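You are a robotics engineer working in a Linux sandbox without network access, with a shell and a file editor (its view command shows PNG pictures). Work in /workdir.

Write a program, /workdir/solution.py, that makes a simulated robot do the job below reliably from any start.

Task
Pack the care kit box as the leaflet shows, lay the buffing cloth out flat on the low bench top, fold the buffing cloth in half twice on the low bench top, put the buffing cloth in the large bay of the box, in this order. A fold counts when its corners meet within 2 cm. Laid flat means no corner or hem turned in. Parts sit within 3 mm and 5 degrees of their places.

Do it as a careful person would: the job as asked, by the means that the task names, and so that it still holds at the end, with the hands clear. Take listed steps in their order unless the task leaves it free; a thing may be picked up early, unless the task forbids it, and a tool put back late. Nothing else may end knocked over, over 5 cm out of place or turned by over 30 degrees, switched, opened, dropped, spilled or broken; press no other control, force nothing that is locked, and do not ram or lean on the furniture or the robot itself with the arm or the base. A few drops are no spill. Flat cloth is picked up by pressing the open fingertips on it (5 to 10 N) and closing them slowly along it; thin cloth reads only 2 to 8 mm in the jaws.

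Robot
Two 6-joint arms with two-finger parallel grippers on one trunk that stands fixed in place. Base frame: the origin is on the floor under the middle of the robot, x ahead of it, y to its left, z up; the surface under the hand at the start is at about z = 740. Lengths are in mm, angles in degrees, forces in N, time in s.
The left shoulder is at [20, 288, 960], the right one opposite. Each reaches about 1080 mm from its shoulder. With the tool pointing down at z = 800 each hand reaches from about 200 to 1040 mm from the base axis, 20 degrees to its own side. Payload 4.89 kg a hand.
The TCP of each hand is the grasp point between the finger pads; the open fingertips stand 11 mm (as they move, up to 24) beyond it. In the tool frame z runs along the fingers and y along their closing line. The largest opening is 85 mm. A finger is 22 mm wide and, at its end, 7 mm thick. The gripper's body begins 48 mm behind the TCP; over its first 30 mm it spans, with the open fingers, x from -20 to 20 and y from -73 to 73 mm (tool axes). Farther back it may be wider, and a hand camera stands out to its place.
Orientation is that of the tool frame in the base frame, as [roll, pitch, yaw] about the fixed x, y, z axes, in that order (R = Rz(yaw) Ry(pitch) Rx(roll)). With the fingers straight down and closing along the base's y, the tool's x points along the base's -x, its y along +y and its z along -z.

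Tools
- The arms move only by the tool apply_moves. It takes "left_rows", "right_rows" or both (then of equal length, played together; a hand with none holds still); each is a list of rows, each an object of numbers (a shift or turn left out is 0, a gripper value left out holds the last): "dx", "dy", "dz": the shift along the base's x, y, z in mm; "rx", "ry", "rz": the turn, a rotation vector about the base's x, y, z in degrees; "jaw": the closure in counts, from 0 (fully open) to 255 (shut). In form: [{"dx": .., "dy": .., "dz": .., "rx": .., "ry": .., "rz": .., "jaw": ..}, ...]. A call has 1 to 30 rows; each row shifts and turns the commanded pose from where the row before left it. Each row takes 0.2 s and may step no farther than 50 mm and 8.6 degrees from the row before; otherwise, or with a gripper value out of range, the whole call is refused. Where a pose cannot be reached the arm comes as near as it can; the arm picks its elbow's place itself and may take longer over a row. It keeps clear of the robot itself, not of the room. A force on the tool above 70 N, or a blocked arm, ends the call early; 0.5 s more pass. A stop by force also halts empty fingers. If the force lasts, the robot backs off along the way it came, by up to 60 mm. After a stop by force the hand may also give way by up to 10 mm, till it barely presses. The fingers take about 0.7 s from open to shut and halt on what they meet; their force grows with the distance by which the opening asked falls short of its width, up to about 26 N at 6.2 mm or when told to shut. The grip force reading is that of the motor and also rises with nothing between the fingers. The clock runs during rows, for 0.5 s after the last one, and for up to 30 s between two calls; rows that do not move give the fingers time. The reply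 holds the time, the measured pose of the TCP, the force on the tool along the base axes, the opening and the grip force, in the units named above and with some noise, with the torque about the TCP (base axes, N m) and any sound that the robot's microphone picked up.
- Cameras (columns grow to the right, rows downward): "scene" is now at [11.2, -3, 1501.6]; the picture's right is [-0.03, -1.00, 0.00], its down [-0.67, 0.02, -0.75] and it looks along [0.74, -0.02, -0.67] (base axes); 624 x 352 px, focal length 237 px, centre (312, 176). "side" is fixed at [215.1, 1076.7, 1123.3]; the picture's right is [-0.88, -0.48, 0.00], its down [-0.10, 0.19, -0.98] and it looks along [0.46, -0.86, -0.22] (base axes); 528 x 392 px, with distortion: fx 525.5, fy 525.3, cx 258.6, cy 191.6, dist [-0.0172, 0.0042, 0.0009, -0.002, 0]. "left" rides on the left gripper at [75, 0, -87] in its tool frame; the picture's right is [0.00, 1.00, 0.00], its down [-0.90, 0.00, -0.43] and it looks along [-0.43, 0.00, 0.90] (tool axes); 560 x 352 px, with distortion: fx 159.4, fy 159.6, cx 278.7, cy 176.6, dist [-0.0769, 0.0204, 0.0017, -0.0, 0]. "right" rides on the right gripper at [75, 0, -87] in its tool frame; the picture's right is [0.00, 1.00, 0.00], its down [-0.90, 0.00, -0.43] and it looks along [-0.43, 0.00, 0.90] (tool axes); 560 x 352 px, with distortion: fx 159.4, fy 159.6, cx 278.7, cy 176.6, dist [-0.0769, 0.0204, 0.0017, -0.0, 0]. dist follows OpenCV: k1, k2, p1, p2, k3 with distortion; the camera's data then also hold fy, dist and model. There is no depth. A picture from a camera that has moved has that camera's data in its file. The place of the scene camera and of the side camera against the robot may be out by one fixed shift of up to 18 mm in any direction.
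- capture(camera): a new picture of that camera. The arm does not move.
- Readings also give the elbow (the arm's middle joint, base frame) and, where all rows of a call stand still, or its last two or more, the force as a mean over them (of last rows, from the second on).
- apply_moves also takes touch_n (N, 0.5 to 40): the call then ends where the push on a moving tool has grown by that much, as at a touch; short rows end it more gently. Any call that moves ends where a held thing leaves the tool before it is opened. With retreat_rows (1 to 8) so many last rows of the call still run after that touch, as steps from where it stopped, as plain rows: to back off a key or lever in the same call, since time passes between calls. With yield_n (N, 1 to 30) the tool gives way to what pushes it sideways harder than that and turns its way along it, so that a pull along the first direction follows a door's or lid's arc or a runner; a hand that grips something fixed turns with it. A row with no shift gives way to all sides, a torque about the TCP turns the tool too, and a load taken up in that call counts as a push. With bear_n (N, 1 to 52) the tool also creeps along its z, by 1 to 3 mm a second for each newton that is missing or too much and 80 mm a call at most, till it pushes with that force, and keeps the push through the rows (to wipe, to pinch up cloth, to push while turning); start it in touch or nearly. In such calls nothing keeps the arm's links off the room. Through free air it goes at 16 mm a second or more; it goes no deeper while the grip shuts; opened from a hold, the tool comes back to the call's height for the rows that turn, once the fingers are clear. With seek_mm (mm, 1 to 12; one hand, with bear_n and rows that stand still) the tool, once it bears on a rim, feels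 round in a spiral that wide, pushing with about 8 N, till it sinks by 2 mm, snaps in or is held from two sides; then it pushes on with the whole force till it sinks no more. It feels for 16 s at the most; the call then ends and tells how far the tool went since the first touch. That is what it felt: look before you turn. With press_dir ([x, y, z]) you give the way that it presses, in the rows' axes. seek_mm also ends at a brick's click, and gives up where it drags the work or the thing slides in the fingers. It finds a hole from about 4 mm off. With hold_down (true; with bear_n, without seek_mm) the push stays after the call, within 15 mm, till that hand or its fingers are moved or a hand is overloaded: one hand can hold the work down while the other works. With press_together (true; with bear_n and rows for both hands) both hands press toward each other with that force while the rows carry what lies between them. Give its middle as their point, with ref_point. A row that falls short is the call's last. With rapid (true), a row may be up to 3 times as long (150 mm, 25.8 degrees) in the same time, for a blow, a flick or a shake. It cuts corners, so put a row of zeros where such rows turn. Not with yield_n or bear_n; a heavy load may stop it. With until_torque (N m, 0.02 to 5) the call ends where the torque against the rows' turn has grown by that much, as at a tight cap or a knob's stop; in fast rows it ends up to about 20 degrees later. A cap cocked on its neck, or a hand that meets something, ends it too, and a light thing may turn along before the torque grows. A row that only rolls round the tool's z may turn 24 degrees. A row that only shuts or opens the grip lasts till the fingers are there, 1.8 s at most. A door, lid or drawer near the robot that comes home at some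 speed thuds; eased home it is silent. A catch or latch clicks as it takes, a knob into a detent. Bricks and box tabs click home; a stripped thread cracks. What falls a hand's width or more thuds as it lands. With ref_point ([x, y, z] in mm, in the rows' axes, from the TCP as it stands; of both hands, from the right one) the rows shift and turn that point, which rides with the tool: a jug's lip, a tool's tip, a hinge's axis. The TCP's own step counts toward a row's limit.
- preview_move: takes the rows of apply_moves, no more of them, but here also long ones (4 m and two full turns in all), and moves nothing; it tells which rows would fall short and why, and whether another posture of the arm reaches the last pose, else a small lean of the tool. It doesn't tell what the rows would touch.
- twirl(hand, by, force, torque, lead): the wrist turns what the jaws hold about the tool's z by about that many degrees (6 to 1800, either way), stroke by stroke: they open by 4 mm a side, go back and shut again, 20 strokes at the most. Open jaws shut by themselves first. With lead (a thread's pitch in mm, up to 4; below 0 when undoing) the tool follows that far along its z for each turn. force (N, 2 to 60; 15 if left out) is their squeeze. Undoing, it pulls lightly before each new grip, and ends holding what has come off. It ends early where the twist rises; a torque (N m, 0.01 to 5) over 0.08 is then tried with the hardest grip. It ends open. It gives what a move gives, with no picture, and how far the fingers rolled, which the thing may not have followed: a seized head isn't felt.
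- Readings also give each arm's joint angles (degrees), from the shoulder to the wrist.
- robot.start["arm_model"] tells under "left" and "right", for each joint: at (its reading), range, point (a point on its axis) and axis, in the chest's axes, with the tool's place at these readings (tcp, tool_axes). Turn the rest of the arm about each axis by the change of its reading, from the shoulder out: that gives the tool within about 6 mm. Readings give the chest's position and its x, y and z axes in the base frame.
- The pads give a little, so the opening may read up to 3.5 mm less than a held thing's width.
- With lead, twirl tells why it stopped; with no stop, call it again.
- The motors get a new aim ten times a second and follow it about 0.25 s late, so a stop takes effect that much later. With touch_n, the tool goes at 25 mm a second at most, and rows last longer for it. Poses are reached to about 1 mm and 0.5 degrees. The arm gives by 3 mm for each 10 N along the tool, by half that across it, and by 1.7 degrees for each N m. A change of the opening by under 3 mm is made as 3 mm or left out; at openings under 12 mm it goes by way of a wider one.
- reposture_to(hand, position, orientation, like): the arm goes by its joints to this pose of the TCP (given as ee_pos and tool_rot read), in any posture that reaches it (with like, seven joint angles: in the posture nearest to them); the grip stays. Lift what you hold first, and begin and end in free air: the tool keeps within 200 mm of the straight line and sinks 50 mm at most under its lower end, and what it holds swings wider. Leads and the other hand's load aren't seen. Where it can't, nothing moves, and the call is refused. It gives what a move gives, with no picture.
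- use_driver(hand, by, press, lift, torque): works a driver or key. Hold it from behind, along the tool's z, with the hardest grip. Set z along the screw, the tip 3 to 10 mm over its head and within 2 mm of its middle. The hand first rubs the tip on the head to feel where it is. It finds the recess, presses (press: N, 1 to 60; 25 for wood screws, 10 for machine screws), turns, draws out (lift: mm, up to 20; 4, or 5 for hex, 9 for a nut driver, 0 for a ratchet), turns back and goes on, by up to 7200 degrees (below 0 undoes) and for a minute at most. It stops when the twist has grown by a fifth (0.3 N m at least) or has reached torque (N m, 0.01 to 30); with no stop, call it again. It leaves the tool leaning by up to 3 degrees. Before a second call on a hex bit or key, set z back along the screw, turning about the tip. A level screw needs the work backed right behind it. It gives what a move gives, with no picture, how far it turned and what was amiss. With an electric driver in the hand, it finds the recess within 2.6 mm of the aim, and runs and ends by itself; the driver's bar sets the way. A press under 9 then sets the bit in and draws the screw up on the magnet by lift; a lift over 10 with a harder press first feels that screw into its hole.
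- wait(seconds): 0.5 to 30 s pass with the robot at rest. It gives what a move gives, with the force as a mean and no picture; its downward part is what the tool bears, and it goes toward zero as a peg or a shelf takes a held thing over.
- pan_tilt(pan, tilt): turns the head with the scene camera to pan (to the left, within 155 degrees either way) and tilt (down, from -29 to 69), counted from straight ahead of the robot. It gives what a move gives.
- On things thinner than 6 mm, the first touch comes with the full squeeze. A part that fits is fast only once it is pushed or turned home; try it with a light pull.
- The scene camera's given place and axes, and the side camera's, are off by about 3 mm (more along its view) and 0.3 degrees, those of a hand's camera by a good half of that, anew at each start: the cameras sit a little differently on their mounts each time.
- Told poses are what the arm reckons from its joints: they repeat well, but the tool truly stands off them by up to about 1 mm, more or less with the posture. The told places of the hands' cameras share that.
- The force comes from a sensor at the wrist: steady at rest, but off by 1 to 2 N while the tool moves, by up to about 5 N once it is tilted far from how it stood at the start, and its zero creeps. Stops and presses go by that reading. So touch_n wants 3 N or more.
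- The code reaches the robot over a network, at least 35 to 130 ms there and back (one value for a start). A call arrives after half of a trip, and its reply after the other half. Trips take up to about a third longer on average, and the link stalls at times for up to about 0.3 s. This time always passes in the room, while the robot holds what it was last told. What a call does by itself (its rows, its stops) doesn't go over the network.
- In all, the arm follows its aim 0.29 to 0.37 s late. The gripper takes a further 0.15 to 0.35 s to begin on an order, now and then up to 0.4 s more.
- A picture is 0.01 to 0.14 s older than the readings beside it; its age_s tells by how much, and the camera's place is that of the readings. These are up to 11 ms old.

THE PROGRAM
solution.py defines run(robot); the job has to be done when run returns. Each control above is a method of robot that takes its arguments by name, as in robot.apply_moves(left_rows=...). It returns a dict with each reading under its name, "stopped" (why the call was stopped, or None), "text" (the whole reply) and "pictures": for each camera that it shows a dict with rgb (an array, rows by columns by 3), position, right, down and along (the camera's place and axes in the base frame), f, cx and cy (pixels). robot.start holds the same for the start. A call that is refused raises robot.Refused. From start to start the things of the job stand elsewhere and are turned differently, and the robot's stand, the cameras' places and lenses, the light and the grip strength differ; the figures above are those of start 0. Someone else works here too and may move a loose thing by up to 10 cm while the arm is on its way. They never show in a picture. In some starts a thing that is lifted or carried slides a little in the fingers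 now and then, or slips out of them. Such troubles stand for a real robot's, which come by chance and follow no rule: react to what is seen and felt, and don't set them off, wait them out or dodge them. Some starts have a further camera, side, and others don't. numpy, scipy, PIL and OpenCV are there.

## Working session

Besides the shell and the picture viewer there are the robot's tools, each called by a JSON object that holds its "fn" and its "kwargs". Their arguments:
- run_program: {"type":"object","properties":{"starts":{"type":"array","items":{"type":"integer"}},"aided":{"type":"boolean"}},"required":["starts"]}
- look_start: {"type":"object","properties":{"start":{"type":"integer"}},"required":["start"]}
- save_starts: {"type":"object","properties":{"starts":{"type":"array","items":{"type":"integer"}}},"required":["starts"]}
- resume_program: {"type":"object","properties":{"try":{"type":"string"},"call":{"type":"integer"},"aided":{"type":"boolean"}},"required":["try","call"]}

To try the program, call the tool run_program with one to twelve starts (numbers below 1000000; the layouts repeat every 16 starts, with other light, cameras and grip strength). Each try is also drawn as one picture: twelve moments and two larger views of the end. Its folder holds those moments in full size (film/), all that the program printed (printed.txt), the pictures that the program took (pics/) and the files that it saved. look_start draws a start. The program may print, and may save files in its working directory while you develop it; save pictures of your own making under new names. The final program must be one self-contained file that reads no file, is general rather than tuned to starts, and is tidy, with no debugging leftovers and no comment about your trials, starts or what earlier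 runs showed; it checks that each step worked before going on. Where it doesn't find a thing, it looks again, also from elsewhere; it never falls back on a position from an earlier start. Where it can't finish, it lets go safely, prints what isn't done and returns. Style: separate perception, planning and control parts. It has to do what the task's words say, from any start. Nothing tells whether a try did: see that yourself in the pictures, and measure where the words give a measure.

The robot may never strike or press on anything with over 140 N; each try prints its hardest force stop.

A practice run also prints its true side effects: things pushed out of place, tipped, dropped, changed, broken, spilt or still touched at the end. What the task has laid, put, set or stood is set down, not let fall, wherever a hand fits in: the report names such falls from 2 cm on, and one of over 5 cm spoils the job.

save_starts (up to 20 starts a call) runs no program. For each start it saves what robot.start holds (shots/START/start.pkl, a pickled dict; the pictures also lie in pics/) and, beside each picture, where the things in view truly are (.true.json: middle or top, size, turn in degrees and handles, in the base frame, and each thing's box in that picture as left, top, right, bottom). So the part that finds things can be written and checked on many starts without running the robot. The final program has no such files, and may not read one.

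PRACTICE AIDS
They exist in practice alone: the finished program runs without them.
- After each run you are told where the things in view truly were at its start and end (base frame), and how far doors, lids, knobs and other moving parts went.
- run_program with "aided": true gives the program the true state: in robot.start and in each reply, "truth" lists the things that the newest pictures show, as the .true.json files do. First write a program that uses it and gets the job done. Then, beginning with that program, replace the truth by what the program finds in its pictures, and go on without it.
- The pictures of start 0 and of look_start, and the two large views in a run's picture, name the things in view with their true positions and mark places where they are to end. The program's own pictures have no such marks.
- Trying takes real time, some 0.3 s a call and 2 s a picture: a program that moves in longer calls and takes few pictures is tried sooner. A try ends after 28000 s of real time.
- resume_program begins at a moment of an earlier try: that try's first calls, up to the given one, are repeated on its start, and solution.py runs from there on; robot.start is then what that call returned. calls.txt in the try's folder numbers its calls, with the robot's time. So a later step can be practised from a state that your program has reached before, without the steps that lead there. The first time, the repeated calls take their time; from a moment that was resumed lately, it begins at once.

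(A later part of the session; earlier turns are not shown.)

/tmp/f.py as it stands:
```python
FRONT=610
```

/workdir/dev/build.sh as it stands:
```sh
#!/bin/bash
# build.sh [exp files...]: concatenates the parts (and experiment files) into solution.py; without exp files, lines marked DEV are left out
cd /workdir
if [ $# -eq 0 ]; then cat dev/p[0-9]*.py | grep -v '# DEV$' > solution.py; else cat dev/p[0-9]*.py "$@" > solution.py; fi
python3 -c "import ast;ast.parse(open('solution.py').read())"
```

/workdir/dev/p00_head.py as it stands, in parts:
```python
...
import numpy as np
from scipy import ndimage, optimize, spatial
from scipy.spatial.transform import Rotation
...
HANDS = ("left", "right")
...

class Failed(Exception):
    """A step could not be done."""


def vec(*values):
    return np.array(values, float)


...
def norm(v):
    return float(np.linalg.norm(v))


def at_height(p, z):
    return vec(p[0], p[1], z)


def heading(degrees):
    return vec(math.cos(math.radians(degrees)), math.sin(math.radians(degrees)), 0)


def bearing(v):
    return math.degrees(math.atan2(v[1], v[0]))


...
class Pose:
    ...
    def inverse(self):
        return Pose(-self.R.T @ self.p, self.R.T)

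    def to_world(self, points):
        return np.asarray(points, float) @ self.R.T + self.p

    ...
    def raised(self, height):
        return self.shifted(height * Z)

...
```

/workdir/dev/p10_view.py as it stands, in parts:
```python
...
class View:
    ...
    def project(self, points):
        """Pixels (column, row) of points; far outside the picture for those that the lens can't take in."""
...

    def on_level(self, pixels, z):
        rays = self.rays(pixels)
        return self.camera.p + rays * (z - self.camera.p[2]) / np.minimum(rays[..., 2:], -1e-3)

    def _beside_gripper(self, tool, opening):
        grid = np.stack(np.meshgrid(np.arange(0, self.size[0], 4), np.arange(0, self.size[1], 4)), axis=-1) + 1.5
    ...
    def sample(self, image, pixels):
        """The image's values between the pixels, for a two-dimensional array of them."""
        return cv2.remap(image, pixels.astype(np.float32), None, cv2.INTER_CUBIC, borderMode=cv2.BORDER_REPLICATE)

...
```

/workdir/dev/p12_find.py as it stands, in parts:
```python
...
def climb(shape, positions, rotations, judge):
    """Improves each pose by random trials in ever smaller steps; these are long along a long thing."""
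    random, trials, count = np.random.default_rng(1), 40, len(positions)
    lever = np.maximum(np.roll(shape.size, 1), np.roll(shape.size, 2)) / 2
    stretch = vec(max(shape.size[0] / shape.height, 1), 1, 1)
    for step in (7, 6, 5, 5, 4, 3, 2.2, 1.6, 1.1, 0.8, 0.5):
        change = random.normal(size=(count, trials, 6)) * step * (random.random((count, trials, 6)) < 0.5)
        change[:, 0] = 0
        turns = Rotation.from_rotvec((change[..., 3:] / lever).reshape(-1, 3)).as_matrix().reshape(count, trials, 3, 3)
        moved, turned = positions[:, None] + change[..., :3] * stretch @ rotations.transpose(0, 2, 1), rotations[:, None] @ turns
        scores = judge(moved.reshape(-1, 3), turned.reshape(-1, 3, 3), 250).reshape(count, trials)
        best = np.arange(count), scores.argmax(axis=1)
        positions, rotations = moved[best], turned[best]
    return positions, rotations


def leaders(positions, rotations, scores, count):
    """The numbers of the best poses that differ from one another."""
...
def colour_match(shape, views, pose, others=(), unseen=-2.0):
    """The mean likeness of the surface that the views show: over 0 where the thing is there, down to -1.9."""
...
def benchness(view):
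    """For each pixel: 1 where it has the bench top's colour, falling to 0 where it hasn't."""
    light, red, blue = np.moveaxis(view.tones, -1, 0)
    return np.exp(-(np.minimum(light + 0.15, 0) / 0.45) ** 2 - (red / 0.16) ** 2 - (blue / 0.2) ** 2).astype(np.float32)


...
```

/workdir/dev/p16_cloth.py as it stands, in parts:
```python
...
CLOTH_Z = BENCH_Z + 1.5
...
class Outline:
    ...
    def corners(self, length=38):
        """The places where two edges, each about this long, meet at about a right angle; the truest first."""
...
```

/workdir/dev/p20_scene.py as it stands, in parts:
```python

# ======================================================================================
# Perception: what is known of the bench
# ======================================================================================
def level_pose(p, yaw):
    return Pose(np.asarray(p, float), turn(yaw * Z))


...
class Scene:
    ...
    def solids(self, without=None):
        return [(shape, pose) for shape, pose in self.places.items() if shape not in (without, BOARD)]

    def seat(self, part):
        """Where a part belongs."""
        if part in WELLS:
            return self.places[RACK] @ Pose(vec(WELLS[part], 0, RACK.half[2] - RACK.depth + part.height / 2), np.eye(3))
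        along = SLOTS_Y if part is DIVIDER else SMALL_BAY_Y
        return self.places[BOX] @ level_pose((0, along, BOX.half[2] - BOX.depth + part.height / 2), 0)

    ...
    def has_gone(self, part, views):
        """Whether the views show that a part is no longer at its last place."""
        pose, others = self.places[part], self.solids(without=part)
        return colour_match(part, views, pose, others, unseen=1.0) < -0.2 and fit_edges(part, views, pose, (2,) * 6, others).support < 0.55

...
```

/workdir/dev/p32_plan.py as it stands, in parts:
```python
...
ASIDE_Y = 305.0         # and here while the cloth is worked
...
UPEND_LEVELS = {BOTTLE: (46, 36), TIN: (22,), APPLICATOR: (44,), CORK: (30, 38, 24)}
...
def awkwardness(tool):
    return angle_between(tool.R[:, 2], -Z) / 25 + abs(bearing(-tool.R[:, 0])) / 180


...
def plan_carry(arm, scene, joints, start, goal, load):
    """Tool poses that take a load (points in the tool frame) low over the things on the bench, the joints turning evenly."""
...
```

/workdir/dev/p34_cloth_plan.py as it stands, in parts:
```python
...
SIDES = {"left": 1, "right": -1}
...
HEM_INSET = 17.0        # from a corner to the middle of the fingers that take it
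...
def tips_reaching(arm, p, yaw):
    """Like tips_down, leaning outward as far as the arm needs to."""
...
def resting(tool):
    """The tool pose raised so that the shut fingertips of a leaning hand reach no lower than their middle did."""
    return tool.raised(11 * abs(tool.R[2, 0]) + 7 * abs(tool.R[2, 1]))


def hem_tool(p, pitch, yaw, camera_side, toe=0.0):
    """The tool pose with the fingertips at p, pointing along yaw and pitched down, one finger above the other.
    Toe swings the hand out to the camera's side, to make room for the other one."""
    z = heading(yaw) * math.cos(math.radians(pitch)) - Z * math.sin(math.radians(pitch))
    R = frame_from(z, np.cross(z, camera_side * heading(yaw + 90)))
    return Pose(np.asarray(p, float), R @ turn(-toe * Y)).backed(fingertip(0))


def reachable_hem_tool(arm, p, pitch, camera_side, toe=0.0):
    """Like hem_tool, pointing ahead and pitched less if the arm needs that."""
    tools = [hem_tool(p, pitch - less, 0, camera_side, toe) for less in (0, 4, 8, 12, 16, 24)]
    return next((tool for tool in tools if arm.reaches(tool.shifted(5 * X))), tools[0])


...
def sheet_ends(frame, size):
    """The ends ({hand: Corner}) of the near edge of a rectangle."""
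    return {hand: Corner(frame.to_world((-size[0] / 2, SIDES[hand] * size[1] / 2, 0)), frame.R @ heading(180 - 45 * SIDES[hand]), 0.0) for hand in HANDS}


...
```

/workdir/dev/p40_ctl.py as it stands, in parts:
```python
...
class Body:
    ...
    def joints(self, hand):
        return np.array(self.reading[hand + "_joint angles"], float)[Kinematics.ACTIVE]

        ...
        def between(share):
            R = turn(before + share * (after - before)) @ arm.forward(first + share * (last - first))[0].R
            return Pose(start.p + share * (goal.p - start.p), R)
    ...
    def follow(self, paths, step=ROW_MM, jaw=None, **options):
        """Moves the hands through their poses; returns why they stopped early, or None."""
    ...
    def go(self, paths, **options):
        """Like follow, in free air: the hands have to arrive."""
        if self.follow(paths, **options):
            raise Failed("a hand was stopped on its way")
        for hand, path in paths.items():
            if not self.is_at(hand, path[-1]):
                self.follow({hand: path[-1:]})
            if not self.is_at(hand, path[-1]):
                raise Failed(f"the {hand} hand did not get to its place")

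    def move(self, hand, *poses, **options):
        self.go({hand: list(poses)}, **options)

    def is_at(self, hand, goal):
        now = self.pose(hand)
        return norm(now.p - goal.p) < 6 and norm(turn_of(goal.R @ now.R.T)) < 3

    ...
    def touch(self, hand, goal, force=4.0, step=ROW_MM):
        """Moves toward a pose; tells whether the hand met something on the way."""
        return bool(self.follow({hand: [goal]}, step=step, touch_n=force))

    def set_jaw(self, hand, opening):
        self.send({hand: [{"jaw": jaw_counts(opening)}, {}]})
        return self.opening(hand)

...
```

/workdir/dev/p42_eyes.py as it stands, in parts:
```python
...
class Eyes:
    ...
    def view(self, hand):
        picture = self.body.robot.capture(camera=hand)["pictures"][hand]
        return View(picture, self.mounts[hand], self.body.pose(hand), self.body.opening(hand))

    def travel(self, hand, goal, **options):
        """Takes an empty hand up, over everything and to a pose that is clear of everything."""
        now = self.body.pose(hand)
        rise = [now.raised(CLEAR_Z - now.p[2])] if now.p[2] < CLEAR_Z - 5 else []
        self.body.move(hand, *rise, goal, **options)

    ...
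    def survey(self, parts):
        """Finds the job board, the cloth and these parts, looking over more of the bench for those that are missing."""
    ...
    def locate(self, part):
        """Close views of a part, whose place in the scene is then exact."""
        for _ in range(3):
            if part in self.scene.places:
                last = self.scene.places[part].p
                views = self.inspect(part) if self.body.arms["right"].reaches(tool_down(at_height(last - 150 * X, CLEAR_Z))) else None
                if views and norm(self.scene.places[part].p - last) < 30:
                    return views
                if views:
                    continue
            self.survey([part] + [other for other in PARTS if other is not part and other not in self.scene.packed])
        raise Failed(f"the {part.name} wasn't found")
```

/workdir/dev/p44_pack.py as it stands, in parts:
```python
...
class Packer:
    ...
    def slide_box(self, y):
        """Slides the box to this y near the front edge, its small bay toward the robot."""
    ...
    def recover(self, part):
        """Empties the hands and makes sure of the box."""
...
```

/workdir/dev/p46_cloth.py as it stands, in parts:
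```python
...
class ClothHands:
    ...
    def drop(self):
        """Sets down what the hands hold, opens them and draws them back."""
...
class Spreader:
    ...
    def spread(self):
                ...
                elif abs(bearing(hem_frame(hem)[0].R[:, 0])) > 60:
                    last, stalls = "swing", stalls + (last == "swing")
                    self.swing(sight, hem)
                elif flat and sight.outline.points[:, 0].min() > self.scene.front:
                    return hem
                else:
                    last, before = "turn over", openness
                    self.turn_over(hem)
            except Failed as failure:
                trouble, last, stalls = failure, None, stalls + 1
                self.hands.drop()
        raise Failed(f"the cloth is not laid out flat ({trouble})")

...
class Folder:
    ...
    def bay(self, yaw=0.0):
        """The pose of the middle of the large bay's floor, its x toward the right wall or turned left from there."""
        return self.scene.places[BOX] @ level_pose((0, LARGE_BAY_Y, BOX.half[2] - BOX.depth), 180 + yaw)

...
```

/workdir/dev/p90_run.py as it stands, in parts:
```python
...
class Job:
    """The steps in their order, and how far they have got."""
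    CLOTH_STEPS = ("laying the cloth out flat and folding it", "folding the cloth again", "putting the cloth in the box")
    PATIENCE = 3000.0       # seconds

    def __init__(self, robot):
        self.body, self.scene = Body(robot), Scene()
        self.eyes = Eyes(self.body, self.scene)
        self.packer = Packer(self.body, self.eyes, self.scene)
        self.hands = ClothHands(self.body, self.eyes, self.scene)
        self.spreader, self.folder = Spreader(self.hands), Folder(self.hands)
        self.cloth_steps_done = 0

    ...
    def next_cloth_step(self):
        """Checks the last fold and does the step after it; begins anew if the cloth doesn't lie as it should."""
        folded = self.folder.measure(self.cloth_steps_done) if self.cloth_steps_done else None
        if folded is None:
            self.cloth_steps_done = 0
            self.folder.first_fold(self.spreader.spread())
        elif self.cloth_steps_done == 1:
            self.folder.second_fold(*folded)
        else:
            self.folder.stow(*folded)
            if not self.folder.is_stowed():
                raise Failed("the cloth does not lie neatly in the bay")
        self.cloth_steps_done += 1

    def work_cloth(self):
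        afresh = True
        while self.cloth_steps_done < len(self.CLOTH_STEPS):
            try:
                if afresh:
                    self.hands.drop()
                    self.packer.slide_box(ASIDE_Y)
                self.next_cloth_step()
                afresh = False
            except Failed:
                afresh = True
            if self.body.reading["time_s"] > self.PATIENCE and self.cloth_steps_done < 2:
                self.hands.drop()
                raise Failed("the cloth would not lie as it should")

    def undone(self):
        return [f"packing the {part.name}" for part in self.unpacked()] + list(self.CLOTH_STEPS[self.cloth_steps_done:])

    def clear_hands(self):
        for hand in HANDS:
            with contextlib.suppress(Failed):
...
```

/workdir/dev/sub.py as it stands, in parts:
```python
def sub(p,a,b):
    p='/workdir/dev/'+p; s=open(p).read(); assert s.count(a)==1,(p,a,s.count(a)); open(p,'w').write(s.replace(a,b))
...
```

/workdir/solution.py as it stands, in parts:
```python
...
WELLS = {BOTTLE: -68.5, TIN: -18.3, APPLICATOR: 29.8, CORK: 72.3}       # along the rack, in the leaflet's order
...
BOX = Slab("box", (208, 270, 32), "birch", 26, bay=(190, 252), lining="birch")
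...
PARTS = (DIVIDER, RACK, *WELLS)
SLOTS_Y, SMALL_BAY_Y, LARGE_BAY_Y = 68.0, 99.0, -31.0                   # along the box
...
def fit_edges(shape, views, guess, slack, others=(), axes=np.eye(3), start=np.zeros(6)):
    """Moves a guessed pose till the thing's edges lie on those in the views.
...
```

```bash
cd /workdir; ls runs/048_start21 | head; sed -n 55,60p runs/048_start21/calls.txt | cut -c1-260; grep -h -o "[a-z].*" <(grep " \. 58 " runs/048_start21/log.txt) | cut -c1-300; grep -n "on_level\|optimize" dev/*.py | grep -v "^dev/p" | cut -d: -f1 | sort -u; awk 'length>136 {print FILENAME":"FNR": "$0}' dev/p[0-9]*.py
```

```text
calls.txt
film
film.png
log.txt
pics
printed.txt
solution.py
views.pkl
55 113.7 s apply_moves
56 115.5 s apply_moves
57 116.7 s apply_moves
58 118.7 s apply_moves
59 119.8 s apply_moves
60 121.4 s apply_moves
r[662.2 -314.6 849.7] o0.0/36 F[0.3 0.7 0.0] T[-0.06 0.04 -0.01]  stopped in row 6 (right hand): the held thing left the tool; the commanded pose is now the
dev/p12_find.py:131:     return [Pose(positions[i], rotations[i]) for i in leaders(positions, rotations, scores, 4) if scores[i] >= scores.max() - 0.3 * abs(scores.max())]
dev/p12_find.py:197:     points = box.to_world([[(side * (BOX.bay[0] / 2 + 1.5), SLOTS_Y + along, BOX.half[2]) for along in (-11, -2, 2, 11)] for side in (1, -1)])
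dev/p12_find.py:215:         rises = rises + (seen * ndimage.gaussian_filter1d(view.sample(benchness(view), view.project(grid)), 6, axis=0, order=1)).sum(axis=1)
dev/p16_cloth.py:138:                 seen = [single for view, single in zip(views, singles) if single and view.sees(corner.p + 6 * np.r_[np.eye(3), -np.eye(3)]).all()]
dev/p20_scene.py:119:         wedged = part in WELLS and colour_match(part, views, self.seat(part), others) > 1.2       # its neighbours hide most of its edges
dev/p20_scene.py:127:         return colour_match(part, views, pose, others, unseen=1.0) < -0.2 and fit_edges(part, views, pose, (2,) * 6, others).support < 0.55
dev/p32_plan.py:76:     return [hold_at((offset, part.half[1] * up - up * depth, 0), (0, -up, 0), side * Z, part.height, abs(abs(offset) - 62) / 30 + 0.5 * rank, 0)
dev/p32_plan.py:139:     options = [(hold.cost + awkwardness(tool), hold, tool) for hold in holds for tool in (s @ hold.tool for s in stances) if tool.R[2, 2] < -0.4]
dev/p32_plan.py:201:         plans.append(("set", round_holds(part, (90, -90, 75, -75, 105, -105, 120, 60), UPEND_LEVELS[part]), lambda: free_spots(scene, part, lying), 0.0))
dev/p32_plan.py:222:         poses[1:-1] = [Pose(pose.p, arm.forward(joints + share * (last - joints))[0].R) for pose, share in zip(poses[1:-1], shares[1:-1])]
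dev/p34_cloth_plan.py:133:             options.append((corner.flaw + min(end.flaw, 3) / 2 + abs(askew - facing) / 40 + amiss / 60 + mostly_open * max(amiss - 8, 0) / 4, ends))
dev/p34_cloth_plan.py:155:                 paths[hand].append(tips_reaching(arms[hand], at_height(frame.to_world(point), CLOTH_Z), turned + bearing(frame.R[:, 0])))
dev/p34_cloth_plan.py:168:     return {hand: Corner(frame.to_world((-size[0] / 2, SIDES[hand] * size[1] / 2, 0)), frame.R @ heading(180 - 45 * SIDES[hand]), 0.0) for hand in HANDS}
dev/p42_eyes.py:8: OUTLOOKS = (((0, 0, 0), (90, 60, 0, -60, -90)), ((-25, 0, 0), (0, 30, -30)), ((0, 50, -30), (90, 60, -60, -90, 0)))       # a survey's shift and yaws
dev/p42_eyes.py:69:         for rows, region in (((-130, -380, -620), ((front, -800), (front + 440, -230))), ((80, -250, -500), ((front, -820), (front + 520, 260)))):
dev/p42_eyes.py:72:             views += [self.look("right", vec(x, y, 1030) + shift, vec(x + ahead, y, BENCH_Z) + shift, yaws=yaws) for x, y, ahead in stops]
dev/p42_eyes.py:75:             missing = [part for part in sorted(missing, key=lambda part: -len(part.skin)) if not self.scene.find_part(part, views, region)]
dev/p42_eyes.py:91:             if other is not part and other in self.scene.places and other not in self.scene.packed and self.scene.has_gone(other, views):
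dev/p44_pack.py:84:         if any(self.scene.has_gone(p, [view]) for p in PARTS if p in self.scene.places and norm(self.scene.places[p].p - planned.p) < 120):
dev/p44_pack.py:105:         self.body.move(hand, *plan_carry(self.body.arms[hand], self.scene, self.body.joints(hand), start, goal @ self.held.inverse(), load), step=35)
dev/p44_pack.py:147:         if self.body.touch("left", tool, 8) or not self.body.is_at("left", tool) or abs(self.body.set_jaw("left", 0) - taking.width) > 3.6:
dev/p44_pack.py:251:         if norm(self.scene.seat(part).p - seat.p) > 8 or colour_match(part, [view], self.scene.seat(part), self.scene.solids(without=part)) < 0:
dev/p46_cloth.py:89:             tool = reachable_hem_tool(self.body.arms[hand], at_height(corners[hand] - inset * vec(1, SIDES[hand], 0), CLOTH_Z + z), 90, SIDES[hand], toe)
dev/p46_cloth.py:106:             self.eyes.travel(hand, tips_reaching(self.body.arms[hand], above, presses[hand][1] + bearing(frames[0].R[:, 0])), jaw=opening)
dev/p46_cloth.py:125:         self.slide([hem, goal], {hand: (vec(max(40, self.scene.front + 20 - end.p[0]), aside[hand], 0), 0.0) for hand, end in ends.items()})
dev/p46_cloth.py:126:         return {hand: self.end_at_edge(self.eyes.view(hand), end, SIDES[hand] * insets[hand]) for hand, end in sheet_ends(goal, (0, length)).items()}
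dev/p46_cloth.py:141:         self.body.go({h: [hem_tool((sx, y, sz), pitch, 0, side, toe) for sx, sz, pitch in stages] for h, (y, side) in places.items()}, jaw=opening)
dev/p46_cloth.py:282:         self.hands.carry({h: [tool_at(h, tips[h] + 16 * Z, HEM_PITCH), tool_at(h, tips[h] + vec(30, 0, 60), 35)] for h in HANDS}, step=20)
dev/p46_cloth.py:346:         self.fold_over({hand: self.hands.end_at_edge(view, end, SIDES[hand] * HEM_INSET) for hand, end in sheet_ends(strip, size).items()}, 2)
dev/p46_cloth.py:363:         over = lambda along, z, pitch, across=0: hem_tool(self.bay(45).to_world((along, across, z)), pitch, bearing(self.bay(45).R[:, 0]), 1, self.TOE)
dev/p46_cloth.py:374:         self.body.move("left", *(over(along, z, 90, across) for along, across in self.PATS for z in (34, 5, 34)), over(0, 70, 90, 60), step=10)
```

```bash
cd /workdir; cp -r dev dev_bak_2315; dev/build.sh; cp solution.py /tmp/before.py; cat > /tmp/ed.py <<'EOF'
from sub import *
def brk(file, left, right, indent):
    sub(file, left+' '+right, left+'\n'+' '*indent+right)
brk('p12_find.py','for i in leaders(positions, rotations, scores, 4)','if scores[i] >=',12)
brk('p12_find.py','for along in (-11, -2, 2, 11)]','for side in (1, -1)])',27)
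brk('p16_cloth.py','for view, single in zip(views, singles)','if single and view.sees',24)
sub('p20_scene.py','''        wedged = part in WELLS and colour_match(part, views, self.seat(part), others) > 1.2       # its neighbours hide most of its edges
''','''        wedged = part in WELLS and colour_match(part, views, self.seat(part), others) > 1.2     # neighbours hide most of its edges
''')
sub('p20_scene.py','''        return colour_match(part, views, pose, others, unseen=1.0) < -0.2 and fit_edges(part, views, pose, (2,) * 6, others).support < 0.55''',
'''        return (colour_match(part, views, pose, others, unseen=1.0) < -0.2
                and fit_edges(part, views, pose, (2,) * 6, others).support < 0.55)''')
brk('p32_plan.py','side * Z, part.height,','abs(abs(offset) - 62)',20)
brk('p32_plan.py','awkwardness(tool), hold, tool)','for hold in holds for tool',15)
brk('p32_plan.py','105, -105, 120, 60), UPEND_LEVELS[part]),','lambda: free_spots',22)
brk('p32_plan.py','(last - joints))[0].R)','for pose, share in zip',23)
brk('p34_cloth_plan.py','frame.R @ heading(180 - 45 * SIDES[hand]), 0.0)','for hand in HANDS}',12)
sub('p42_eyes.py','''OUTLOOKS = (((0, 0, 0), (90, 60, 0, -60, -90)), ((-25, 0, 0), (0, 30, -30)), ((0, 50, -30), (90, 60, -60, -90, 0)))       # a survey's shift and yaws''',
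'''OUTLOOKS = (((0, 0, 0), (90, 60, 0, -60, -90)),         # the shift and the yaws of one survey after another
            ((-25, 0, 0), (0, 30, -30)),
            ((0, 50, -30), (90, 60, -60, -90, 0)))''')
brk('p42_eyes.py','(front + 440, -230))),','((80, -250, -500)',29)
brk('p42_eyes.py','+ shift, yaws=yaws)','for x, y, ahead in stops]',22)
brk('p42_eyes.py','key=lambda part: -len(part.skin))','if not self.scene.find_part',23)
sub('p42_eyes.py','''            if other is not part and other in self.scene.places and other not in self.scene.packed and self.scene.has_gone(other, views):''',
'''            if (other is not part and other in self.scene.places and other not in self.scene.packed
                    and self.scene.has_gone(other, views)):''')
brk('p44_pack.py','if any(self.scene.has_gone(p, [view]) for p in PARTS','if p in self.scene.places',15)
sub('p44_pack.py','''        if self.body.touch("left", tool, 8) or not self.body.is_at("left", tool) or abs(self.body.set_jaw("left", 0) - taking.width) > 3.6:''',
'''        if (self.body.touch("left", tool, 8) or not self.body.is_at("left", tool)
                or abs(self.body.set_jaw("left", 0) - taking.width) > 3.6):''')
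sub('p44_pack.py','''        if norm(self.scene.seat(part).p - seat.p) > 8 or colour_match(part, [view], self.scene.seat(part), self.scene.solids(without=part)) < 0:''',
'''        if (norm(self.scene.seat(part).p - seat.p) > 8
                or colour_match(part, [view], self.scene.seat(part), self.scene.solids(without=part)) < 0):''')
brk('p46_cloth.py','aside[hand], 0), 0.0)','for hand, end in ends.items()})',33)
brk('p46_cloth.py','SIDES[hand] * insets[hand])','for hand, end in sheet_ends(goal',16)
brk('p46_cloth.py','for sx, sz, pitch in stages]','for h, (y, side) in places.items()}, jaw=opening)',22)
brk('p46_cloth.py','tips[h] + vec(30, 0, 60), 35)]','for h in HANDS}, step=20)',26)
brk('p46_cloth.py','SIDES[hand] * HEM_INSET)','for hand, end in sheet_ends(strip',24)
brk('p46_cloth.py','for z in (34, 5, 34)),','over(0, 70, 90, 60)',23)
EOF
cd dev; python3 - < /tmp/ed.py; cd ..; dev/build.sh; python3 -c "
import ast
print(ast.dump(ast.parse(open('/tmp/before.py').read()))==ast.dump(ast.parse(open('solution.py').read())))"
cat > /tmp/ed.py <<'EOF'
from sub import *
sub('p12_find.py','''    points = box.to_world([[(side * (BOX.bay[0] / 2 + 1.5), SLOTS_Y + along, BOX.half[2]) for along in (-11, -2, 2, 11)]''','''    points = box.to_world([[(side * (BOX.bay[0] / 2 + 1.5), SLOTS_Y + along, BOX.half[2]) for along in (-11, -2, 2, 11)]''')
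sub('p12_find.py','''        rises = rises + (seen * ndimage.gaussian_filter1d(view.sample(benchness(view), view.project(grid)), 6, axis=0, order=1)).sum(axis=1)
''','''        slope = ndimage.gaussian_filter1d(view.sample(benchness(view), view.project(grid)), 6, axis=0, order=1)
        rises = rises + (seen * slope).sum(axis=1)
''')
sub('p12_find.py','by random trials in ever smaller steps','by random changes in ever smaller steps')
s=open('p12_find.py').read().replace('trials','variants'); open('p12_find.py','w').write(s)
sub('p34_cloth_plan.py','''            options.append((corner.flaw + min(end.flaw, 3) / 2 + abs(askew - facing) / 40 + amiss / 60 + mostly_open * max(amiss - 8, 0) / 4, ends))
''','''            cost = corner.flaw + min(end.flaw, 3) / 2 + abs(askew - facing) / 40 + amiss / 60 + mostly_open * max(amiss - 8, 0) / 4
            options.append((cost, ends))
''')
sub('p34_cloth_plan.py','''                paths[hand].append(tips_reaching(arms[hand], at_height(frame.to_world(point), CLOTH_Z), turned + bearing(frame.R[:, 0])))
''','''                place = at_height(frame.to_world(point), CLOTH_Z)
                paths[hand].append(tips_reaching(arms[hand], place, turned + bearing(frame.R[:, 0])))
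''')
sub('p44_pack.py','''        self.body.move(hand, *plan_carry(self.body.arms[hand], self.scene, self.body.joints(hand), start, goal @ self.held.inverse(), load), step=35)
''','''        path = plan_carry(self.body.arms[hand], self.scene, self.body.joints(hand), start, goal @ self.held.inverse(), load)
        self.body.move(hand, *path, step=35)
''')
sub('p46_cloth.py','''            tool = reachable_hem_tool(self.body.arms[hand], at_height(corners[hand] - inset * vec(1, SIDES[hand], 0), CLOTH_Z + z), 90, SIDES[hand], toe)
            paths[hand].append(resting(tool).raised(-0.5))
''','''            place = at_height(corners[hand] - inset * vec(1, SIDES[hand], 0), CLOTH_Z + z)
            paths[hand].append(resting(reachable_hem_tool(self.body.arms[hand], place, 90, SIDES[hand], toe)).raised(-0.5))
''')
sub('p46_cloth.py','''            self.eyes.travel(hand, tips_reaching(self.body.arms[hand], above, presses[hand][1] + bearing(frames[0].R[:, 0])), jaw=opening)
''','''            yaw = presses[hand][1] + bearing(frames[0].R[:, 0])
            self.eyes.travel(hand, tips_reaching(self.body.arms[hand], above, yaw), jaw=opening)
''')
sub('p46_cloth.py','''        over = lambda along, z, pitch, across=0: hem_tool(self.bay(45).to_world((along, across, z)), pitch, bearing(self.bay(45).R[:, 0]), 1, self.TOE)
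''','''        def over(along, z, pitch, across=0):
            diagonal = self.bay(45)
            return hem_tool(diagonal.to_world((along, across, z)), pitch, bearing(diagonal.R[:, 0]), 1, self.TOE)

''')
sub('p10_view.py','''    def on_level(self, pixels, z):
        rays = self.rays(pixels)
        return self.camera.p + rays * (z - self.camera.p[2]) / np.minimum(rays[..., 2:], -1e-3)

''','')
sub('p00_head.py','from scipy import ndimage, optimize, spatial','from scipy import ndimage, spatial')
s=open('p30_kin.py').read().lstrip('\n')
open('p30_kin.py','w').write('''

# ======================================================================================
# Planning: what an arm can reach
# ======================================================================================
'''+s)
import glob
for f in glob.glob('p[0-9]*.py'):
    s=open(f).read().rstrip('\n')+'\n'; open(f,'w').write(s)
# setbacks
sub('p00_head.py','''class Failed(Exception):
    """A step could not be done."""
''','''class Failed(Exception):
    """A step could not be done."""


SETBACKS = (Failed, ValueError, IndexError, cv2.error)      # an odd picture may also leave a fit without a solution
''')
sub('p40_ctl.py','''        if self.follow(paths, **options):
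            raise Failed("a hand was stopped on its way")
''','''        stopped = self.follow(paths, **options)
        if stopped:
            raise Failed(stopped.split(";")[0])
''')
sub('p44_pack.py','''            except Failed as failure:
                trouble = failure
                self.recover(part)
''','''            except SETBACKS as setback:
                trouble = setback
                print(f"Trying the {part.name} again: {setback}.")
                self.recover(part)
''')
sub('p46_cloth.py','''            except Failed as failure:
                trouble, last, stalls = failure, None, stalls + 1
''','''            except SETBACKS as setback:
                trouble, last, stalls = setback, None, stalls + 1
                print(f"Spreading the cloth again: {setback}.")
''')
between('p90_run.py','    def work_cloth(self):','    def undone(self):','''    def work_cloth(self):
        afresh = True
        for _ in range(self.CLOTH_ROUNDS):
            try:
                if afresh:
                    self.hands.drop()
                    self.packer.slide_box(ASIDE_Y)
                self.next_cloth_step()
                afresh = False
            except SETBACKS as setback:
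                print(f"Taking up the cloth again: {setback}.")
                afresh = True
            if self.cloth_steps_done == len(self.CLOTH_STEPS):
                return
            if self.body.reading["time_s"] > self.PATIENCE and self.cloth_steps_done == 0:
                break
        self.hands.drop()
        raise Failed("the cloth would not lie as it should")

''')
sub('p90_run.py','''    PATIENCE = 3000.0       # seconds
''','''    CLOTH_ROUNDS = 20
    PATIENCE = 3000.0       # seconds, after which the cloth is not begun anew
''')
sub('p90_run.py','''        if folded is None:
            self.cloth_steps_done = 0
''','''        if folded is None:
            if self.cloth_steps_done:
                print("The cloth does not lie neatly folded, so it is spread again.")
            self.cloth_steps_done = 0
''')
EOF
cat dev/sub.py; cd dev; python3 - < /tmp/ed.py; cd ..; dev/build.sh; awk 'length>136' solution.py; sed -n '/^class Job/,$p' solution.py; grep -n -B3 -A1 "^# ====" solution.py | grep -v "====" | head -70
```

```text
True
def sub(p,a,b):
    p='/workdir/dev/'+p; s=open(p).read(); assert s.count(a)==1,(p,a,s.count(a)); open(p,'w').write(s.replace(a,b))
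def between(p,a,b,new):
    p='/workdir/dev/'+p; s=open(p).read(); i=s.index(a); j=s.index(b,i) if b else len(s); open(p,'w').write(s[:i]+new+s[j:])
class Job:
    """The steps in their order, and how far they have got."""
    CLOTH_STEPS = ("laying the cloth out flat and folding it", "folding the cloth again", "putting the cloth in the box")
    CLOTH_ROUNDS = 20
    PATIENCE = 3000.0       # seconds, after which the cloth is not begun anew

    def __init__(self, robot):
        self.body, self.scene = Body(robot), Scene()
        self.eyes = Eyes(self.body, self.scene)
        self.packer = Packer(self.body, self.eyes, self.scene)
        self.hands = ClothHands(self.body, self.eyes, self.scene)
        self.spreader, self.folder = Spreader(self.hands), Folder(self.hands)
        self.cloth_steps_done = 0

    def get_ready(self):
        """Brings the box within the right hand's reach, calibrates both hands' cameras on it and finds the parts."""
        self.eyes.park("right")
        self.calibrate("left")
        self.packer.slide_box(PACKING_Y)
        self.calibrate("right")
        self.eyes.survey(PARTS)

    def calibrate(self, hand):
        for _ in range(3):
            self.eyes.find_box(hand)
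            if self.eyes.calibrate(hand):
                return
        raise Failed("the box can't be made out")

    def unpacked(self):
        return [part for part in PARTS if part not in self.scene.packed]

    def pack_box(self):
        """Packs what is not in the box, till a look finds all the parts in their seats."""
        for _ in range(3):
            if self.unpacked() and not is_at_work(self.scene, PACKING_Y):
                self.packer.slide_box(PACKING_Y)
            for part in self.unpacked():
                self.packer.pack(part)
            self.eyes.check_packed()
            if not self.unpacked():
                return
        raise Failed("parts don't stay in their seats")

    def next_cloth_step(self):
        """Checks the last fold and does the step after it; begins anew if the cloth doesn't lie as it should."""
        folded = self.folder.measure(self.cloth_steps_done) if self.cloth_steps_done else None
        if folded is None:
            if self.cloth_steps_done:
                print("The cloth does not lie neatly folded, so it is spread again.")
            self.cloth_steps_done = 0
            self.folder.first_fold(self.spreader.spread())
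        elif self.cloth_steps_done == 1:
            self.folder.second_fold(*folded)
        else:
            self.folder.stow(*folded)
            if not self.folder.is_stowed():
                raise Failed("the cloth does not lie neatly in the bay")
        self.cloth_steps_done += 1

    def work_cloth(self):
        afresh = True
        for _ in range(self.CLOTH_ROUNDS):
            try:
                if afresh:
                    self.hands.drop()
                    self.packer.slide_box(ASIDE_Y)
                self.next_cloth_step()
                afresh = False
            except SETBACKS as setback:
                print(f"Taking up the cloth again: {setback}.")
                afresh = True
            if self.cloth_steps_done == len(self.CLOTH_STEPS):
                return
            if self.body.reading["time_s"] > self.PATIENCE and self.cloth_steps_done == 0:
                break
        self.hands.drop()
        raise Failed("the cloth would not lie as it should")

    def undone(self):
        return [f"packing the {part.name}" for part in self.unpacked()] + list(self.CLOTH_STEPS[self.cloth_steps_done:])

    def clear_hands(self):
        for hand in HANDS:
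            with contextlib.suppress(Failed):
                self.body.let_go(hand)
                self.eyes.park(hand)


def run(robot):
    job = Job(robot)
    try:
        job.get_ready()
        job.pack_box()
        job.work_cloth()
        job.pack_box()
    except Exception as trouble:        # whatever it is, the hands have to let go safely
        print(f"Stopped: {trouble}. Not done: {', '.join(job.undone()) or 'the last check'}.")
    else:
        print("The box is packed, and the folded cloth lies in its large bay.")
    job.clear_hands()
11-from scipy import ndimage, spatial
12-from scipy.spatial.transform import Rotation
13-
15-# Geometry (mm, degrees, base frame)
17-HANDS = ("left", "right")
--
112-    return Pose(np.asarray(p, float), R)
113-
114-
116-# The things of the job: their shapes and colours, about their middles, z up
118-BENCH_Z = 740.0
--
289-    return distance
290-
291-
293-# Perception: pictures
295-def bench_grid(region, step, z=BENCH_Z):
--
380-        return np.stack([(red + green + blue) / 3, red - green, blue - green], axis=-1).astype(np.float32)
381-
382-
384-# Perception: finding a rigid thing by its colours
386-PALETTE = {     # tones (see View.tones) from shaded to fully lit; the spreads of redness and blueness about them
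--
601-    return float(grid[steps.argmax(), 0, 0]) if steps.max() > 0.5 else None
602-
603-
605-# Perception: fitting a rigid thing's edges to the pictures
607-@dataclass
--
703-    return mount(change) if borne.sum() > 300 and borne.mean() > 0.8 else None
704-
705-
707-# Perception: the cloth
709-CLOTH_SIDE = 290.0
--
870-        return float(max(2 * halved.max(), -0.7 * halved.min(), whole, 1.5 * outside))
871-
872-
874-# Perception: what is known of the bench
876-def level_pose(p, yaw):
--
1021-        return float(things[near, 2].max(initial=BENCH_Z + BOARD.height))
1022-
1023-
1025-# Planning: what an arm can reach
1027-class Kinematics:
--
1075-        return all(self.solve(pose) is not None for pose in poses)
1076-
1077-
1079-# Planning: where to look from, how to hold a part and where to set it down
1081-CLEAR_Z = 900.0         # a TCP this high passes over everything on the bench
--
1352-    return min(options, key=lambda option: option[0])[1]
1353-
1354-
1356-# Planning: the cloth
1358-SIDES = {"left": 1, "right": -1}
--
1533-    return {"left": right + span * along, "right": right}
1534-
1535-
1537-# Control: moving the arms
1539-ROW_KEYS = ("dx", "dy", "dz", "rx", "ry", "rz")
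--
1674-            self.follow({hand: way_in(self.pose(hand), CLEAR_Z)[1::-1]})
1675-
1676-
1678-# Control: looking
```

```bash
cd /workdir; cat > /tmp/ed.py <<'EOF'
from sub import *
sub('p90_run.py','''        """Brings the box within the right hand's reach, calibrates both hands' cameras on it and finds the parts."""''','''        """Brings the box within the right hand's reach and calibrates both hands' cameras on it."""''')
sub('p90_run.py','''        self.eyes.survey(PARTS)
''','')
sub('p42_eyes.py','''        """Close views of a part, whose place in the scene is then exact."""
        for _ in range(3):''','''        """Close views of a part, whose place in the scene is then exact."""
        for _ in range(4):''')
EOF
cd dev; python3 - < /tmp/ed.py; cd ..; dev/build.sh /tmp/f.py dev/m1.py; timeout 500 python3 dev/mock.py 0 2>&1 | tail -3; dev/build.sh; python3 -c "import solution; print('ok')"; rm -rf __pycache__; sed -n '/def locate/,/wasn.t found/p' solution.py
```

```text
drop 274
drop 283
mock ok: calls 291 time 739
ok
    def locate(self, part):
        """Close views of a part, whose place in the scene is then exact."""
        for _ in range(4):
            if part in self.scene.places:
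                last = self.scene.places[part].p
                views = self.inspect(part) if self.body.arms["right"].reaches(tool_down(at_height(last - 150 * X, CLEAR_Z))) else None
                if views and norm(self.scene.places[part].p - last) < 30:
                    return views
                if views:
                    continue
            self.survey([part] + [other for other in PARTS if other is not part and other not in self.scene.packed])
        raise Failed(f"the {part.name} wasn't found")
```

{"fn": "run_program", "kwargs": {"starts": [32,35,36,41]}}

```text
start 32: the program ran to its end; ended at 1207 s after 572 calls; force stops 0; side effects: none; picture: runs/049_start32/film.png
truly, at the start (base frame, mm): care kit box middle [812.0, 246.0, 756.0], turned 163.0 degrees; box divider middle [658.0, -471.0, 762.0], turned -105.0 degrees; well rack middle [750.0, -535.0, 767.0], turned -90.0 degrees; board oil bottle middle [959.0, -512.0, 794.0], turned 79.0 degrees; beeswax tin middle [847.0, -463.0, 769.0], turned 2.0 degrees; wax applicator middle [919.0, -368.0, 754.0], turned 153.0 degrees; sanding cork middle [904.0, -493.0, 776.0], turned -40.0 degrees; buffing cloth middle [836.0, -201.0, 757.0], its own corners [[710.0, -202.0, 743.0], [812.0, -231.0, 741.0], [938.0, -119.0, 741.0], [830.0, -276.0, 741.0]], 27% lying open; low bench top top [1010.0, -200.0, 740.0], turned -90.0 degrees; large bay of the box top [821.0, 276.0, 746.0], turned 163.0 degrees; care kit job board middle [805.0, -535.0, 750.0], turned -90.0 degrees
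truly, at the end (base frame, mm): care kit box middle [771.0, 305.0, 756.0], turned 90.0 degrees; box divider middle [704.0, 306.0, 759.0], turned 90.0 degrees; well rack middle [672.0, 305.0, 764.0], turned 90.0 degrees; board oil bottle middle [673.0, 237.0, 813.0], turned -12.0 degrees; beeswax tin middle [672.0, 287.0, 788.0], turned -87.0 degrees; wax applicator middle [673.0, 335.0, 795.0], turned -135.0 degrees; sanding cork middle [672.0, 377.0, 795.0], turned -131.0 degrees; buffing cloth middle [801.0, 310.0, 752.0], its own corners [[734.0, 377.0, 757.0], [735.0, 374.0, 750.0], [731.0, 382.0, 750.0], [744.0, 377.0, 761.0]], 25% lying open; low bench top top [1010.0, -200.0, 740.0], turned -90.0 degrees; large bay of the box top [802.0, 305.0, 746.0], turned 90.0 degrees; care kit job board middle [805.0, -535.0, 750.0], turned -90.0 degrees
Spreading the cloth again: stopped in row 3 (left hand): the held thing left the tool.
Spreading the cloth again: the right hand did not get to its place.
The box is packed, and the folded cloth lies in its large bay.

start 35: the program ran to its end; ended at 1062 s after 526 calls; force stops 0; side effects: none; picture: runs/049_start35/film.png
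truly, at the start (base frame, mm): care kit box middle [863.0, 101.0, 756.0], turned 163.0 degrees; box divider middle [657.0, -458.0, 765.0], turned -90.0 degrees; well rack middle [741.0, -392.0, 767.0], turned -86.0 degrees; board oil bottle middle [827.0, -380.0, 794.0], turned 50.0 degrees; beeswax tin middle [830.0, -444.0, 769.0], turned -6.0 degrees; wax applicator middle [909.0, -534.0, 776.0], turned 166.0 degrees; sanding cork middle [746.0, -596.0, 753.0], turned 180.0 degrees; buffing cloth middle [849.0, -192.0, 758.0], its own corners [[732.0, -212.0, 741.0], [841.0, -217.0, 741.0], [972.0, -114.0, 741.0], [828.0, -244.0, 773.0]], 20% lying open; low bench top top [1010.0, -150.0, 740.0], turned -90.0 degrees; large bay of the box top [872.0, 130.0, 746.0], turned 163.0 degrees
truly, at the end (base frame, mm): care kit box middle [771.0, 303.0, 756.0], turned 90.0 degrees; box divider middle [703.0, 303.0, 759.0], turned -90.0 degrees; well rack middle [673.0, 303.0, 764.0], turned 90.0 degrees; board oil bottle middle [673.0, 234.0, 813.0], turned 175.0 degrees; beeswax tin middle [672.0, 285.0, 788.0], turned 85.0 degrees; wax applicator middle [672.0, 334.0, 795.0], turned -103.0 degrees; sanding cork middle [672.0, 375.0, 795.0], turned -95.0 degrees; buffing cloth middle [802.0, 300.0, 750.0], its own corners [[729.0, 370.0, 747.0], [753.0, 373.0, 765.0], [744.0, 372.0, 755.0], [736.0, 369.0, 751.0]], 25% lying open; low bench top top [1010.0, -150.0, 740.0], turned -90.0 degrees; large bay of the box top [802.0, 304.0, 746.0], turned 90.0 degrees; care kit job board middle [782.0, -458.0, 750.0], turned -90.0 degrees
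Spreading the cloth again: stopped in row 7 (right hand): the held thing left the tool.
The box is packed, and the folded cloth lies in its large bay.

start 36: the program ran to its end; ended at 1248 s after 618 calls; force stops 0; side effects: none; picture: runs/049_start36/film.png
truly, at the start (base frame, mm): care kit box middle [831.0, 30.0, 756.0], turned -153.0 degrees; box divider middle [624.0, -576.0, 747.0], turned -78.0 degrees; well rack middle [725.0, -455.0, 767.0], turned 90.0 degrees; board oil bottle middle [873.0, -588.0, 794.0], turned -90.0 degrees; beeswax tin middle [799.0, -413.0, 766.0], turned -38.0 degrees; wax applicator middle [916.0, -430.0, 776.0], turned 26.0 degrees; sanding cork middle [818.0, -619.0, 776.0], turned -45.0 degrees; buffing cloth middle [846.0, -225.0, 757.0], its own corners [[738.0, -248.0, 741.0], [847.0, -235.0, 741.0], [934.0, -113.0, 746.0], [830.0, -309.0, 741.0]], 28% lying open; low bench top top [1010.0, -200.0, 740.0], turned -90.0 degrees; large bay of the box top [817.0, 58.0, 746.0], turned -153.0 degrees; care kit job board middle [805.0, -535.0, 750.0], turned -90.0 degrees
truly, at the end (base frame, mm): care kit box middle [770.0, 305.0, 756.0], turned 90.0 degrees; box divider middle [702.0, 305.0, 759.0], turned -90.0 degrees; well rack middle [671.0, 305.0, 764.0], turned 90.0 degrees; board oil bottle middle [671.0, 237.0, 813.0], turned 0.0 degrees; beeswax tin middle [671.0, 287.0, 788.0], turned 46.0 degrees; wax applicator middle [671.0, 335.0, 795.0], turned 116.0 degrees; sanding cork middle [671.0, 378.0, 795.0], turned 46.0 degrees; buffing cloth middle [803.0, 307.0, 749.0], its own corners [[731.0, 370.0, 754.0], [744.0, 362.0, 747.0], [741.0, 371.0, 755.0], [738.0, 370.0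, 755.0]], 26% lying open; low bench top top [1010.0, -200.0, 740.0], turned -90.0 degrees; large bay of the box top [801.0, 305.0, 746.0], turned 90.0 degrees; care kit job board middle [805.0, -535.0, 750.0], turned -90.0 degrees
truly, parts that move: cnc router emergency stop slides from 0 (shut) to 8 (open) mm: 0 at the start, 0 to 0 on the way, 0 at the end
Trying the divider again: stopped in row 3 (right hand): the held thing left the tool.
Trying the cork again: stopped in row 4 (right hand): the held thing left the tool.
Spreading the cloth again: stopped in row 27 (right hand): the held thing left the tool.
The box is packed, and the folded cloth lies in its large bay.

start 41: the program ran to its end; ended at 1597 s after 780 calls; force stops 0; side effects: none; picture: runs/049_start41/film.png
truly, at the start (base frame, mm): care kit box middle [859.0, 89.0, 756.0], turned 78.0 degrees; box divider middle [697.0, -520.0, 762.0], turned 94.0 degrees; well rack middle [742.0, -487.0, 767.0], turned -86.0 degrees; board oil bottle middle [847.0, -562.0, 794.0], turned 124.0 degrees; beeswax tin middle [821.0, -384.0, 769.0], turned 179.0 degrees; wax applicator middle [941.0, -464.0, 776.0], turned 96.0 degrees; sanding cork middle [801.0, -493.0, 776.0], turned -146.0 degrees; buffing cloth middle [892.0, -192.0, 759.0], its own corners [[771.0, -202.0, 745.0], [868.0, -191.0, 740.0], [1018.0, -101.0, 741.0], [854.0, -232.0, 778.0]], 21% lying open; low bench top top [1010.0, -150.0, 740.0], turned -90.0 degrees; large bay of the box top [889.0, 82.0, 746.0], turned 78.0 degrees
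truly, at the end (base frame, mm): care kit box middle [771.0, 306.0, 756.0], turned 91.0 degrees; box divider middle [703.0, 305.0, 759.0], turned 91.0 degrees; well rack middle [672.0, 305.0, 764.0], turned 91.0 degrees; board oil bottle middle [674.0, 236.0, 813.0], turned 35.0 degrees; beeswax tin middle [673.0, 287.0, 788.0], turned 89.0 degrees; wax applicator middle [672.0, 334.0, 795.0], turned 7.0 degrees; sanding cork middle [672.0, 377.0, 795.0], turned 125.0 degrees; buffing cloth middle [801.0, 309.0, 749.0], its own corners [[736.0, 374.0, 753.0], [731.0, 383.0, 747.0], [732.0, 380.0, 751.0], [735.0, 375.0, 752.0]], 25% lying open; low bench top top [1010.0, -150.0, 740.0], turned -90.0 degrees; large bay of the box top [802.0, 306.0, 746.0], turned 91.0 degrees; care kit job board middle [797.0, -484.0, 750.0], turned -86.0 degrees
Taking up the cloth again: the cloth does not lie neatly in the bay.
The cloth does not lie neatly folded, so it is spread again.
Spreading the cloth again: the hem is not in the fingers.
Spreading the cloth again: the hem is not in the fingers.
The box is packed, and the folded cloth lies in its large bay.
```

```bash
cd /workdir; ls runs/049_start35/pics | tail -40 | grep png | tr '\n' ' '; echo; grep -n capture runs/049_start35/calls.txt | tail -16; cat dev/lib.py; cat dev/mont.py
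```

```text
490_right.png 492_right.png 500_left.png 501_right.png 507_left.png 508_right.png 516_right.png 518_right.png 525_right.png 531_left.png 532_right.png 540_right.png 542_right.png 549_right.png 557_left.png 567_left.png 569_left.png 571_left.png 574_left.png 576_left.png 
457:457 905.5 s capture
458:458 905.6 s capture
466:466 925.5 s capture
468:468 928.1 s capture
475:475 944.2 s capture
480:480 956.6 s capture
481:481 956.7 s capture
489:489 976.7 s capture
491:491 979.2 s capture
498:498 996.9 s capture
505:505 1016.5 s capture
515:515 1049.7 s capture
517:517 1051.2 s capture
519:519 1053.0 s capture
521:521 1055.0 s capture
523:523 1056.8 s capture
import glob,pickle,sys,os,json
sys.path.insert(0,'/workdir/dev')
for f in sorted(glob.glob('/workdir/dev/p[0-9]*.py')): exec(compile(open(f).read(),f,'exec'),globals())
from top import grid
from truth import truth
NAMES={'box divider':DIVIDER,'well rack':RACK,'board oil bottle':BOTTLE,'beeswax tin':TIN,'wax applicator':APPLICATOR,'sanding cork':CORK,'care kit box':BOX,'care kit job board':BOARD}
def rpose(r,h): return Pose(vec(*r[h+'_ee_pos']),Rotation.from_euler('xyz',r[h+'_tool_rot'],degrees=True).as_matrix())
def mkview(e,mount=None):
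    h=e.get('cam','right'); return View(e['pic'],mount,rpose(e['reading'],h),e['reading'][h+'_opening'])
def tpose(t):
    c=vec(*t['centre'])
    if 'job board' in t['name']: c[2]=744.5
    return Pose(c,turn(t['yaw']*Z)@turn(-t['tilt']*X))
def survey(s):
    d=pickle.load(open(f'/workdir/runs/008_start{s}/survey.pkl','rb')); return d['D'],d['T']
SV=(1,2,3,4,5,8,10,11)
def crop(v,c,r=40,k=4,draw=()):
    u=np.rint(v.project(c)).astype(int); im=cv2.copyMakeBorder(v.rgb[...,::-1].astype('u1'),2*r,2*r,2*r,2*r,0); u=np.clip(u,-r,v.size+r-1)
    im=cv2.resize(im[u[1]+r:u[1]+3*r,u[0]+r:u[0]+3*r],None,fx=k,fy=k,interpolation=cv2.INTER_CUBIC)
    for pts,col in draw:
        for q in np.reshape(pts,(-1,2)): cv2.circle(im,tuple(np.rint(((q-u+r+.5)*k-.5)*8).astype(int).tolist()),6,col,-1,cv2.LINE_AA,3)
    return im
def loadviews(run):
    out={}; f=open(f'/workdir/runs/{run}/views.pkl','rb')
    while True:
        try: e=pickle.load(f)
        except EOFError: return out
        v=View(e['pic'],e['mount'] and Pose(*e['mount']),Pose(*e['tool']),e['opening']); v.e=e; v.tool=Pose(*e['tool']); out[e['n']]=v
SHAPES={s.name:s for s in (DIVIDER,RACK,BOTTLE,TIN,APPLICATOR,CORK,BOX,BOARD)}
def scene_of(v):
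    sc=Scene(); sc.front=v.e['front']; sc.places={SHAPES[k]:Pose(*p) for k,p in v.e['places'].items()}; sc.packed=[SHAPES[k] for k in v.e['packed']]; return sc
def save(name,ims,cols=None):
    if isinstance(ims,list):
        cols=cols or len(ims); h=max(i.shape[0] for i in ims); w=max(i.shape[1] for i in ims)
        ims=[cv2.copyMakeBorder(i,0,h-i.shape[0],0,w-i.shape[1],0) for i in ims]
        while len(ims)%cols: ims.append(0*ims[0])
        ims=np.vstack([np.hstack(ims[i:i+cols]) for i in range(0,len(ims),cols)])
    cv2.imwrite('/tmp/'+name+'.png',ims)
bgr=lambda v: np.ascontiguousarray(v.rgb[...,::-1].astype('u1'))
import sys,cv2,numpy as np
# usage: mont.py out cols scale files...
out,cols,sc=sys.argv[1],int(sys.argv[2]),float(sys.argv[3])
ims=[]
for f in sys.argv[4:]:
    im=cv2.imread(f); im=cv2.resize(im,None,fx=sc,fy=sc,interpolation=cv2.INTER_CUBIC if sc>1 else cv2.INTER_AREA)
    cv2.putText(im,'/'.join(f.split('/')[-3:])[-34:],(3,12),0,0.4,(0,0,255),1); ims.append(im)
H=max(i.shape[0] for i in ims);W=max(i.shape[1] for i in ims)
ims=[cv2.copyMakeBorder(i,0,H-i.shape[0],0,W-i.shape[1],0) for i in ims]
while len(ims)%cols: ims.append(np.zeros_like(ims[0]))
cv2.imwrite(out,np.vstack([np.hstack(ims[i:i+cols]) for i in range(0,len(ims),cols)]))
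```

```bash
cd /workdir; P=runs/049_start35/pics; python3 dev/mont.py /tmp/o.png 3 0.9 $P/{516_right,531_left,532_right,540_right,542_right,549_right,557_left,567_left,569_left,571_left,574_left,576_left}.png; ls runs/049_start35/film; cat $P/567_left.json | head -c 600
```

```text
00_0s.png
01_37s.png
02_64s.png
03_127s.png
04_192s.png
05_269s.png
06_342s.png
07_474s.png
08_651s.png
09_849s.png
10_949s.png
11_1062s.png
{"position": [801.0, 249.7, 999.3], "right": [0.0007, 1.0, -0.0017], "down": [0.9038, 0.0001, 0.4279], "along": [0.4279, -0.0018, -0.9038], "f": 159.4, "cx": 278.7, "cy": 176.6, "fy": 159.6, "dist": [-0.0769, 0.0204, 0.0017, -0.0, 0], "model": "radial", "age_s": 0.105}
```

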